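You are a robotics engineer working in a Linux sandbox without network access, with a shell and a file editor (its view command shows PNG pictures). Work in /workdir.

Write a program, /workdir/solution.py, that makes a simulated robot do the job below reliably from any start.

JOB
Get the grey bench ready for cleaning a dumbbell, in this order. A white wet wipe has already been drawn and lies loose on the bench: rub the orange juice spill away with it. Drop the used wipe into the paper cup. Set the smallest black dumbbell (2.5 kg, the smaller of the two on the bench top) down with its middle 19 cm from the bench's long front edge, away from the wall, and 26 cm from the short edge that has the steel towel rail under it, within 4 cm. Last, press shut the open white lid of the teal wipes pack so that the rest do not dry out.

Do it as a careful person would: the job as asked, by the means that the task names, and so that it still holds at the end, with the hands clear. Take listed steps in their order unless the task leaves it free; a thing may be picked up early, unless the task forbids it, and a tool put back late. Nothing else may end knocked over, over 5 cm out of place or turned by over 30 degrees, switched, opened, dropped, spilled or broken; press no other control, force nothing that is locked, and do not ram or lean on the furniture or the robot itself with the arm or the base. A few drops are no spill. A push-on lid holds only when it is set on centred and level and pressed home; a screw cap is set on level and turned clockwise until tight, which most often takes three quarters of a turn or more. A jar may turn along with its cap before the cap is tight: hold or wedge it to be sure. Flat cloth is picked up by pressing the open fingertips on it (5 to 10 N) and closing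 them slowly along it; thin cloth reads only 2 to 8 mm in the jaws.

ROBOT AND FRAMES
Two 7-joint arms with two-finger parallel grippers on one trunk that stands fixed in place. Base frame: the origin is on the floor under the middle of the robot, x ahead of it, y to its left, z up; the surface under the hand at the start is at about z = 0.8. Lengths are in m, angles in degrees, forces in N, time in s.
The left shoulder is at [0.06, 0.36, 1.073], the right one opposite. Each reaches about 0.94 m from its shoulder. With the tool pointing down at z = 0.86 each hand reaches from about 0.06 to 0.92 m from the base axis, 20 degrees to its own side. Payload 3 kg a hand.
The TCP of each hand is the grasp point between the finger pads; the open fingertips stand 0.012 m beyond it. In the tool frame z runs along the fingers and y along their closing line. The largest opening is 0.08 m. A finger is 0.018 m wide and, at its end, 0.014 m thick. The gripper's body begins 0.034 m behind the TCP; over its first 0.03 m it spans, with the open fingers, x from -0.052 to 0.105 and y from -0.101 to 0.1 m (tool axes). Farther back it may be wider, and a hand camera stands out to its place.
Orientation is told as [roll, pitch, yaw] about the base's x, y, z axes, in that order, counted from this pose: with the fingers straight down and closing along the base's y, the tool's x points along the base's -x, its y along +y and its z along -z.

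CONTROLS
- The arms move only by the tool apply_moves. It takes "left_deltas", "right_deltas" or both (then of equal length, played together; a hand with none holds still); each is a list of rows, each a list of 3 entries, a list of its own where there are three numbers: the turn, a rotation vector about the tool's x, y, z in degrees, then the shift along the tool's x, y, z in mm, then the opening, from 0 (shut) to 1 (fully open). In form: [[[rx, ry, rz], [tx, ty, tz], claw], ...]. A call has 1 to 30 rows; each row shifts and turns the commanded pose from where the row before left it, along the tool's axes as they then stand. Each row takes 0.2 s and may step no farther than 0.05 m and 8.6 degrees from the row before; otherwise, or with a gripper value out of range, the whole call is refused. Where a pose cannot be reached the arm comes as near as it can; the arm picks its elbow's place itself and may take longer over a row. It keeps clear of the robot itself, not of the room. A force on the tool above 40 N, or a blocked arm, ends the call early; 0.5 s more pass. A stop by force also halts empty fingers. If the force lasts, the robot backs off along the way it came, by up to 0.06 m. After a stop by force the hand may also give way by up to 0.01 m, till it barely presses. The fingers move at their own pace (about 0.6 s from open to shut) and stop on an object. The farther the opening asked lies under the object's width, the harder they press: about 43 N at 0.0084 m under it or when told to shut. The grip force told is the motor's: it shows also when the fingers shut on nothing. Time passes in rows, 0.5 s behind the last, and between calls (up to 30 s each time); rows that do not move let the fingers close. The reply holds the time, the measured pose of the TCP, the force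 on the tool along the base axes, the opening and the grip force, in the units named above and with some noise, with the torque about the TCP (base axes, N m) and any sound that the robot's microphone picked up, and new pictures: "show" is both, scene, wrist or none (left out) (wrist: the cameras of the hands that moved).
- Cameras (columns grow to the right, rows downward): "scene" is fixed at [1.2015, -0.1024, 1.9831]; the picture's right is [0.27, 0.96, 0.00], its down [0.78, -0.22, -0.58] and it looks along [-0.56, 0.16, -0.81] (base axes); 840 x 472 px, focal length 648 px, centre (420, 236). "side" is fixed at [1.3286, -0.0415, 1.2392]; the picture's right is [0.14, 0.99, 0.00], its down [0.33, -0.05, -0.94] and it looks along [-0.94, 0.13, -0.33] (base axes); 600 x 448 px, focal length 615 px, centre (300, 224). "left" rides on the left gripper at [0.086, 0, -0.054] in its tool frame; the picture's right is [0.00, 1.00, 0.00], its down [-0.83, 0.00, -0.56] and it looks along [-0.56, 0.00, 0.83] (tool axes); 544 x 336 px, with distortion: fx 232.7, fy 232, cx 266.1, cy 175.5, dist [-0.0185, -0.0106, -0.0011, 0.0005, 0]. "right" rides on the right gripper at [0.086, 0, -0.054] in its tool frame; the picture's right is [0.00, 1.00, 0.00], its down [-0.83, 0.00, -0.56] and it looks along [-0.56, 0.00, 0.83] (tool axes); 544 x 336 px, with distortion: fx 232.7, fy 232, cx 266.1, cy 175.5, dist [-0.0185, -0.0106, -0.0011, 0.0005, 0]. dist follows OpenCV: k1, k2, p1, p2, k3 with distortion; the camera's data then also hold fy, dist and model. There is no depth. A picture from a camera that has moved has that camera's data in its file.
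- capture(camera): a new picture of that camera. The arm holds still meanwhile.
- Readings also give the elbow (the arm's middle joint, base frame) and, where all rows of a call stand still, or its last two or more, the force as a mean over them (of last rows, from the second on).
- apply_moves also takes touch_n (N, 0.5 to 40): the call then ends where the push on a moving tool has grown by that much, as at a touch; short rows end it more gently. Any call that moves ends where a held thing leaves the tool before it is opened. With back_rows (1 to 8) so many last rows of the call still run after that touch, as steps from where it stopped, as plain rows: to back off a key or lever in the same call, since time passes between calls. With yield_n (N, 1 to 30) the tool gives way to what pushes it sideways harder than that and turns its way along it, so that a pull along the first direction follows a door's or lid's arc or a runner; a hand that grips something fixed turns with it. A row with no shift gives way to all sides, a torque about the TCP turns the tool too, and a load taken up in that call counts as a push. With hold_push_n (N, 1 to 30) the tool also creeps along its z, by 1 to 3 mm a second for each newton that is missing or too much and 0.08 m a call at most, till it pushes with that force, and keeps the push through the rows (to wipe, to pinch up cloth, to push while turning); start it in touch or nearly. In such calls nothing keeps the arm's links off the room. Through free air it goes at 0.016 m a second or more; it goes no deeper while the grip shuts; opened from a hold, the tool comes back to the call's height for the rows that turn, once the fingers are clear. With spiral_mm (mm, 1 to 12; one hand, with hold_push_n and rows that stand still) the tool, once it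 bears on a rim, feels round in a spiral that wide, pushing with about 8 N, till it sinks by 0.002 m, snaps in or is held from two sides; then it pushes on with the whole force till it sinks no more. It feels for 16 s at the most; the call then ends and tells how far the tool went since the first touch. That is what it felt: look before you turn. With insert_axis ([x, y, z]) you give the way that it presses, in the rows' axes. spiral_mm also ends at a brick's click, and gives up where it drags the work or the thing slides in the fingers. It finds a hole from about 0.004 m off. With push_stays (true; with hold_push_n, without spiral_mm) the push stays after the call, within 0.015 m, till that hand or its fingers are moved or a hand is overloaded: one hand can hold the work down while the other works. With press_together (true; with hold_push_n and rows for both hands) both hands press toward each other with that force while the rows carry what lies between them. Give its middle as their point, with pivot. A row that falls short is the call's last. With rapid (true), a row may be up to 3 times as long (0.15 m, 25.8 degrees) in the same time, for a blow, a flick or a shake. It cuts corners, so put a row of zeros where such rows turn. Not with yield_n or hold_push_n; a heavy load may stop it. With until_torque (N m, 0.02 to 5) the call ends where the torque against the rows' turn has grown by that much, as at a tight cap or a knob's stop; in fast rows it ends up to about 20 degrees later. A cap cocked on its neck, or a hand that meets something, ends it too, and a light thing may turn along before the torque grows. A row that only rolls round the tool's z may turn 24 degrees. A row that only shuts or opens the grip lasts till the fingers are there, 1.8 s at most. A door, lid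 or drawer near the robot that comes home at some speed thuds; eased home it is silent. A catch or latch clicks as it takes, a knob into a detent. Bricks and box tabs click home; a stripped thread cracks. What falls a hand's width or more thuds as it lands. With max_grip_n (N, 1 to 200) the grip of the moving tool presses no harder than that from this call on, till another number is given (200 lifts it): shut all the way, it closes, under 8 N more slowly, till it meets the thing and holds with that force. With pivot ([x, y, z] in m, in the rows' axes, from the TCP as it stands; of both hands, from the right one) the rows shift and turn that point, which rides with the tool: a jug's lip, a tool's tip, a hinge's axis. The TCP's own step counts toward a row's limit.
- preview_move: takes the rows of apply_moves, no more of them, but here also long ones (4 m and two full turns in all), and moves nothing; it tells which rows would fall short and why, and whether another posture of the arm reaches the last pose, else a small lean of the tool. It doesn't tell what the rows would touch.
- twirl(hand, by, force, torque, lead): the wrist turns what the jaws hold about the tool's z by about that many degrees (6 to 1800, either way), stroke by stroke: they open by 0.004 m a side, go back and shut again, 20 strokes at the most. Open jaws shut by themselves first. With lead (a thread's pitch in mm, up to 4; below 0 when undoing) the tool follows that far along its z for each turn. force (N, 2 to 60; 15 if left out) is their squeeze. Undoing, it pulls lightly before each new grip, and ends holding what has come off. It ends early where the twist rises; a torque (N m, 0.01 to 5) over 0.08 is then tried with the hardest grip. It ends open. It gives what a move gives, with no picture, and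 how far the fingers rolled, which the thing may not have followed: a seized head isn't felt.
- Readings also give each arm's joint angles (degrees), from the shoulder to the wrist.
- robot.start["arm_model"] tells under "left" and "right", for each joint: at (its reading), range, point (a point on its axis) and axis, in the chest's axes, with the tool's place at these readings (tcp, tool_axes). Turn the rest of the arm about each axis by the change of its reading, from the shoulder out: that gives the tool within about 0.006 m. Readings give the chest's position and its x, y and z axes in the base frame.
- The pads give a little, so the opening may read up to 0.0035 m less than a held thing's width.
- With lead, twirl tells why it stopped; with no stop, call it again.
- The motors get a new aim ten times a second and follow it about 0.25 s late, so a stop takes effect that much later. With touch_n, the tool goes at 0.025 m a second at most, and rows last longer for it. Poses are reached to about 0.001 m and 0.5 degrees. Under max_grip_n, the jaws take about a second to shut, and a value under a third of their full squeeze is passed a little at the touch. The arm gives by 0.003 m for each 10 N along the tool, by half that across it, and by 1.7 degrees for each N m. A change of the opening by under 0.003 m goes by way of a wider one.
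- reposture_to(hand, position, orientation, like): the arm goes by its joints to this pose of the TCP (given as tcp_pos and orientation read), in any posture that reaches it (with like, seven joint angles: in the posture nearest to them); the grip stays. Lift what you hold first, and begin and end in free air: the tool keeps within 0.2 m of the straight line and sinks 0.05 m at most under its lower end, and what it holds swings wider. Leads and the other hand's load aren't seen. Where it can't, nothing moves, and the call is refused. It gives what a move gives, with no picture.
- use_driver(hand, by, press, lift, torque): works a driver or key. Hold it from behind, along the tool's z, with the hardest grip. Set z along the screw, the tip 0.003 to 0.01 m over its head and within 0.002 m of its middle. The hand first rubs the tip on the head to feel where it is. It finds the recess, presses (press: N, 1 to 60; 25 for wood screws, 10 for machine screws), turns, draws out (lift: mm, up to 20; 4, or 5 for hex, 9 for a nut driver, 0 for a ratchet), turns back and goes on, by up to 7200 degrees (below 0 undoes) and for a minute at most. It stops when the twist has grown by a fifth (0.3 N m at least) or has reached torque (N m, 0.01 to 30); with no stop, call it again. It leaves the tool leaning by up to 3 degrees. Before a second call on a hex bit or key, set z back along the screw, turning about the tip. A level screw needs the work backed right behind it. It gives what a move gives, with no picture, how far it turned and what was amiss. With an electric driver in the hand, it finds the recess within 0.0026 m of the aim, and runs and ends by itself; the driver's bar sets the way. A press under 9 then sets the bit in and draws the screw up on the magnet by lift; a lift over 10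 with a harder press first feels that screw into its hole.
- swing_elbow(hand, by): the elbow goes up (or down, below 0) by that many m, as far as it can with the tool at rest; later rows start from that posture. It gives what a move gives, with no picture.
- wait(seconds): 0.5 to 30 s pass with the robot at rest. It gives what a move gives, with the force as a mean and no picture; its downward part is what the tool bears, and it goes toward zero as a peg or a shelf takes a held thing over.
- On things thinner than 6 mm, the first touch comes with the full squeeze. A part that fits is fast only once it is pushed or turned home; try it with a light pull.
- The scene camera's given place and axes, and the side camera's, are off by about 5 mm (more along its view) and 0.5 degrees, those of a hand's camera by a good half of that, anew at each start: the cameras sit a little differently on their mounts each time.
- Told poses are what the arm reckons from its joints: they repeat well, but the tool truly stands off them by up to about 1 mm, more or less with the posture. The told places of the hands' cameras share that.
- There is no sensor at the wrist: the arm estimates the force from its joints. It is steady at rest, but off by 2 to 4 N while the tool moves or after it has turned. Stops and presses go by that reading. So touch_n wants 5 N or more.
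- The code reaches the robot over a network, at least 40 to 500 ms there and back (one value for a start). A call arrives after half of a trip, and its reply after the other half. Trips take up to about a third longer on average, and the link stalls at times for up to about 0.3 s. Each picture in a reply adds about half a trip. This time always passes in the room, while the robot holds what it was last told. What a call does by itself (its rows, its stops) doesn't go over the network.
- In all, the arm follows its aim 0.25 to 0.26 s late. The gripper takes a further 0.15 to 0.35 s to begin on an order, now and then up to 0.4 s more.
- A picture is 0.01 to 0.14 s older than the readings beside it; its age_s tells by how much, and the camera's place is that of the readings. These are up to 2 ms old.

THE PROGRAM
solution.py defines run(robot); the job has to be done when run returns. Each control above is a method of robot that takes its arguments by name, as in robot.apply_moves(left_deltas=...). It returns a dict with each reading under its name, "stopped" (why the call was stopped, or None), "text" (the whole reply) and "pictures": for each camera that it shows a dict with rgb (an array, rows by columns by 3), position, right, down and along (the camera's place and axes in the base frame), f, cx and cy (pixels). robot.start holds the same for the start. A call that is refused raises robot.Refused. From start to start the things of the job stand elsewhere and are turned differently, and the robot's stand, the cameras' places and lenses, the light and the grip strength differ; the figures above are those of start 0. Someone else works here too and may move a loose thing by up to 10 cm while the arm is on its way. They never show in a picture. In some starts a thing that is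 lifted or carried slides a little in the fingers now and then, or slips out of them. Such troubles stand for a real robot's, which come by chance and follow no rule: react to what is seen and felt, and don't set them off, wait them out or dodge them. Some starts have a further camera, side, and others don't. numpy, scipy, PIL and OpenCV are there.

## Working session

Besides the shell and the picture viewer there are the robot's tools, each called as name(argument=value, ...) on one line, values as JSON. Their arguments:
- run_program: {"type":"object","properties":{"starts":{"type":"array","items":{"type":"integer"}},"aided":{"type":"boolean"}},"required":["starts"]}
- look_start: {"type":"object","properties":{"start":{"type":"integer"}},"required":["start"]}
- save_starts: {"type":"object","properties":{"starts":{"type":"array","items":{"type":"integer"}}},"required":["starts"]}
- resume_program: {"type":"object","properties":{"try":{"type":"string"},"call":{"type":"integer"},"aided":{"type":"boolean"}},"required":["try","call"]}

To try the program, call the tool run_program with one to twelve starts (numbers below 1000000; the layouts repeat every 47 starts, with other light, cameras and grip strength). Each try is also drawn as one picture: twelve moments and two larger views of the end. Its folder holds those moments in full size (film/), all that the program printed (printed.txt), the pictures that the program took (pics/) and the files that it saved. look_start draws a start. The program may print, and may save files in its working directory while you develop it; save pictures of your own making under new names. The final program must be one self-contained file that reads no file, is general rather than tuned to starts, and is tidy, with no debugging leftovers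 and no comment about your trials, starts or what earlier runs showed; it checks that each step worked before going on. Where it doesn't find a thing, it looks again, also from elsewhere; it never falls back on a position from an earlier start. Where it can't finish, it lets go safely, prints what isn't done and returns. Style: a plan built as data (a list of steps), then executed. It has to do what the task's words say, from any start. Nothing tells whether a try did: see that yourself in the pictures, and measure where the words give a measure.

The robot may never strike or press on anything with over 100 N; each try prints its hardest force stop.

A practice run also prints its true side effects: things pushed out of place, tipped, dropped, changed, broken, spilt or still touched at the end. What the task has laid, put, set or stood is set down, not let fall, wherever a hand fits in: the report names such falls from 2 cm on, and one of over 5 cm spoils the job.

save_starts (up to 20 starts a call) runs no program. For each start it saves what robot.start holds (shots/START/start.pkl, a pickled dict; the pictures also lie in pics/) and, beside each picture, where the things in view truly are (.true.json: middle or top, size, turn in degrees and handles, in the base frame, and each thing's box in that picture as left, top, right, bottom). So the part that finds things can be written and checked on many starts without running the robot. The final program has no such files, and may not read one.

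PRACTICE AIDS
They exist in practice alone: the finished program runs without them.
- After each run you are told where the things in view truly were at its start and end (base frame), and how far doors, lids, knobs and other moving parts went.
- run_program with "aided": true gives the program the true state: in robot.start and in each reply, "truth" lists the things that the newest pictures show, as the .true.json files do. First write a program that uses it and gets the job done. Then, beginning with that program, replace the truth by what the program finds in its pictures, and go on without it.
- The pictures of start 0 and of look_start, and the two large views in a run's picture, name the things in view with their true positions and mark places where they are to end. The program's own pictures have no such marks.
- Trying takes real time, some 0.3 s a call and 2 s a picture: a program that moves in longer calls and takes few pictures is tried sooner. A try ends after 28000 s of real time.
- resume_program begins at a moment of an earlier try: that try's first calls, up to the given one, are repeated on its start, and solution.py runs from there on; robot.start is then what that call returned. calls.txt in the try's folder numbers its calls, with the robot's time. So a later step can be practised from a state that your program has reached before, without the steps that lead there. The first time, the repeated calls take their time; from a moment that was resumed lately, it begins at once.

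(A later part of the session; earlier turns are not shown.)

View /workdir/view/s953.png

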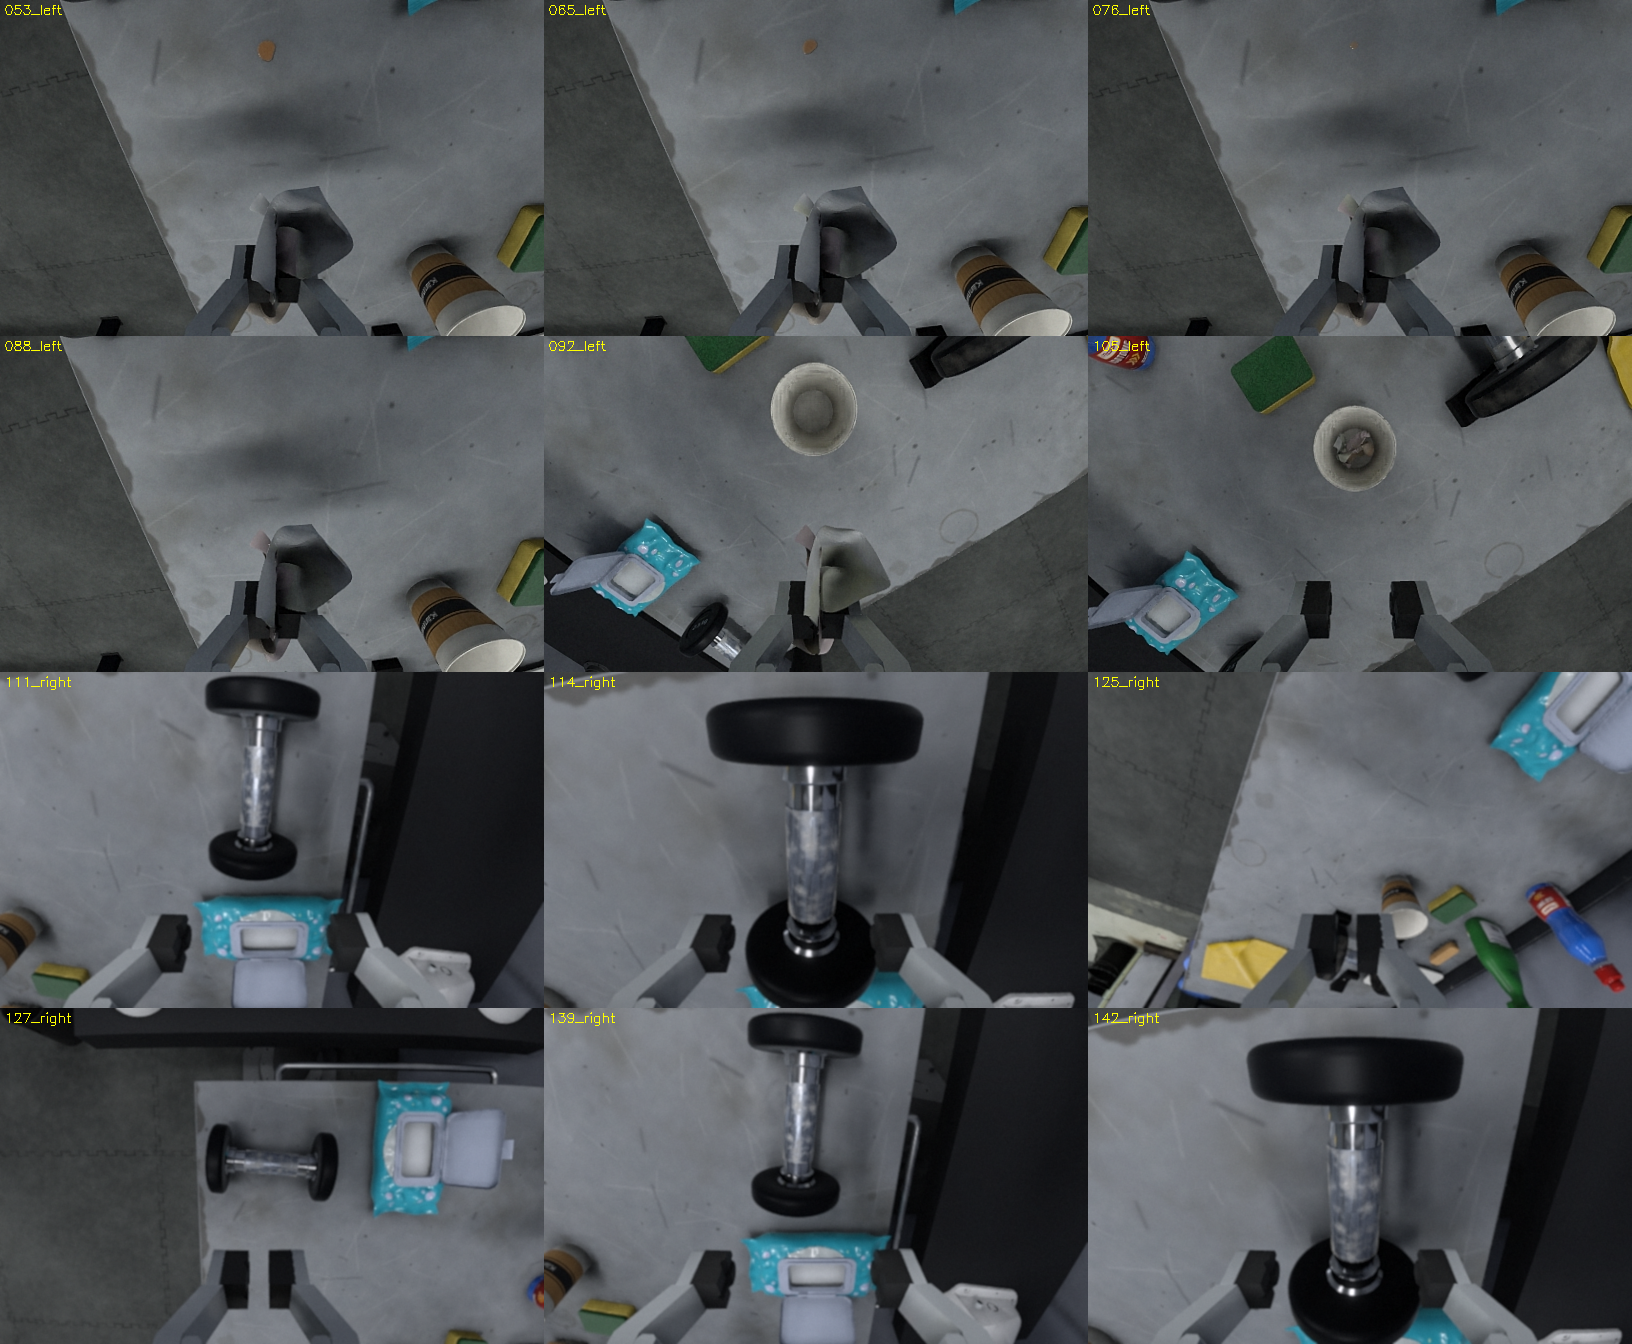

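View /workdir/runs/020_start953/film.png

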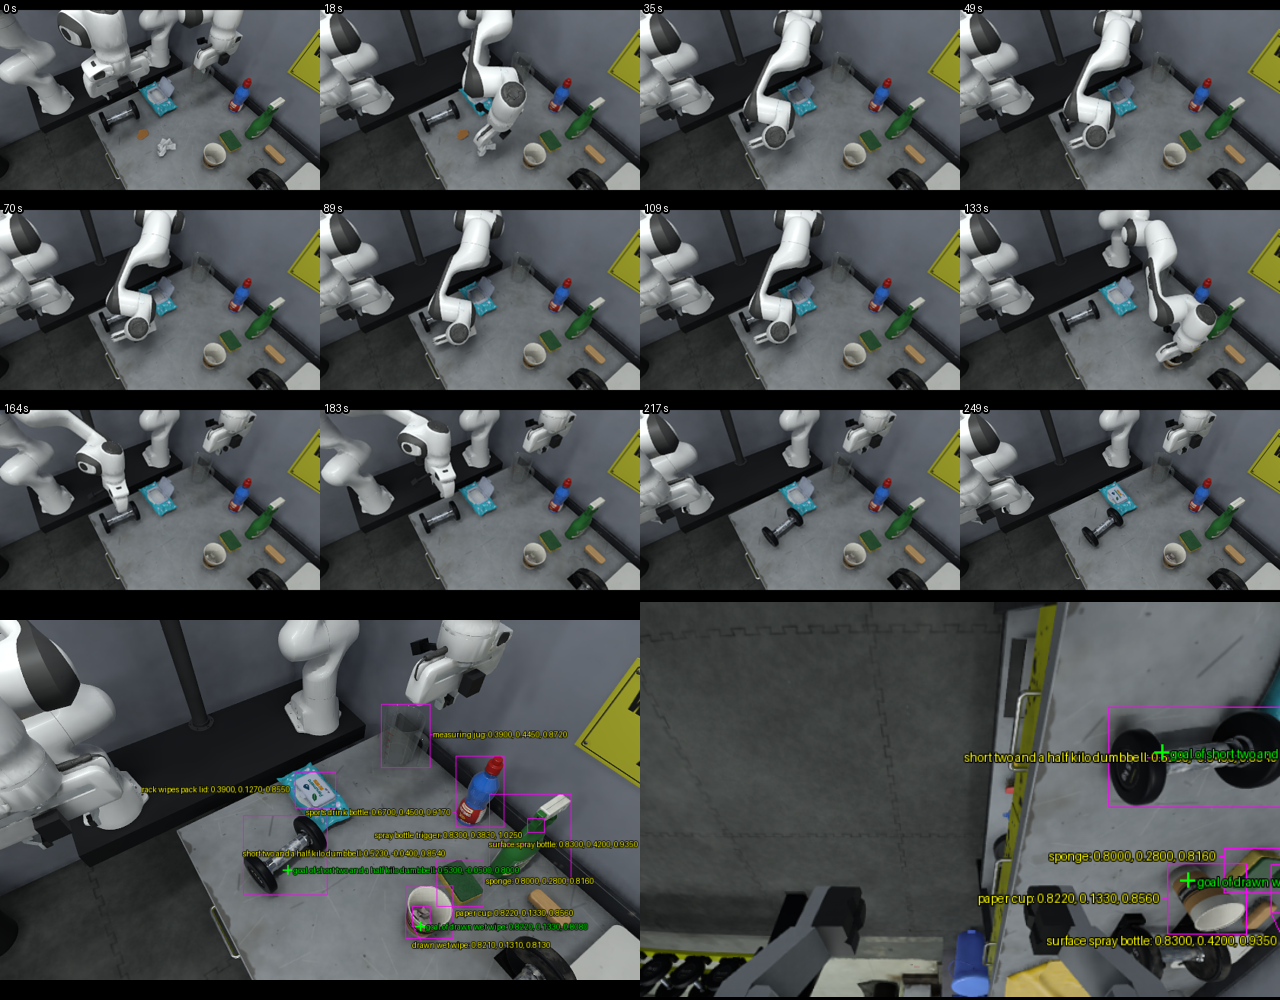

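```bash
cd /workdir && grep -n -i "rub" solution.py | head -40; sed -n '/def rub_juice/,/^def /p' solution.py | head -120; grep -n "truth\|open(\|imwrite\|pickle" solution.py; python3 -m py_compile solution.py && echo compiles
```

```text
1:"""Gets the bench ready: rubs the juice away, bins the wipe, places the small dumbbell, shuts the wipes pack.
1073:def rub_juice_away(job):
1074:    """Rubs wherever juice shows, until none does."""
1076:    for rubs in itertools.count():
1085:        if job.wipe_is_used and (not juice or rubs >= 4 and len(juice.points) < 30):
1087:        if rubs == 5:
1270:    Step("rub the juice away", rub_juice_away, ("wipe",)),
def rub_juice_away(job):
    """Rubs wherever juice shows, until none does."""
    hand, spill = job.left, job.things["juice"]
    for rubs in itertools.count():
        take_wipe(job)
        view, = job.unhidden([job.look_down(hand, spill.middle, slant=40)], "juice")
        view.hide(hand.aim[:3] + WAD @ tool_axes(hand.aim).T)
        if not hand.holds:
            raise Setback("the wipe has slipped out")
        if not view.shows(spill):
            raise Setback("the spill is hidden")
        juice = find_drops(view, spill)
        if job.wipe_is_used and (not juice or rubs >= 4 and len(juice.points) < 30):
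            return
        if rubs == 5:
            raise Setback("some juice is left")
        hover, *loop = plan_strokes(job, juice or spill)
        hand.travel(hover, job.obstacles())
        hand.feel(raised(loop[0], -0.012), slack=0.03)
        job.wipe_is_used = True
        for lap in (loop + loop[:1], loop[:1] + loop[::-1]):
            lap = [raised(stop, hand.aim[2] - stop[2]) for stop in lap]
            hand.move(through([hand.aim, *lap[1:]], 0.016)[:30], hold_push_n=5)
        hand.go(raised(hand.aim, 0.05), 0.015)


def drop_wipe_into_cup(job):
compiles
```

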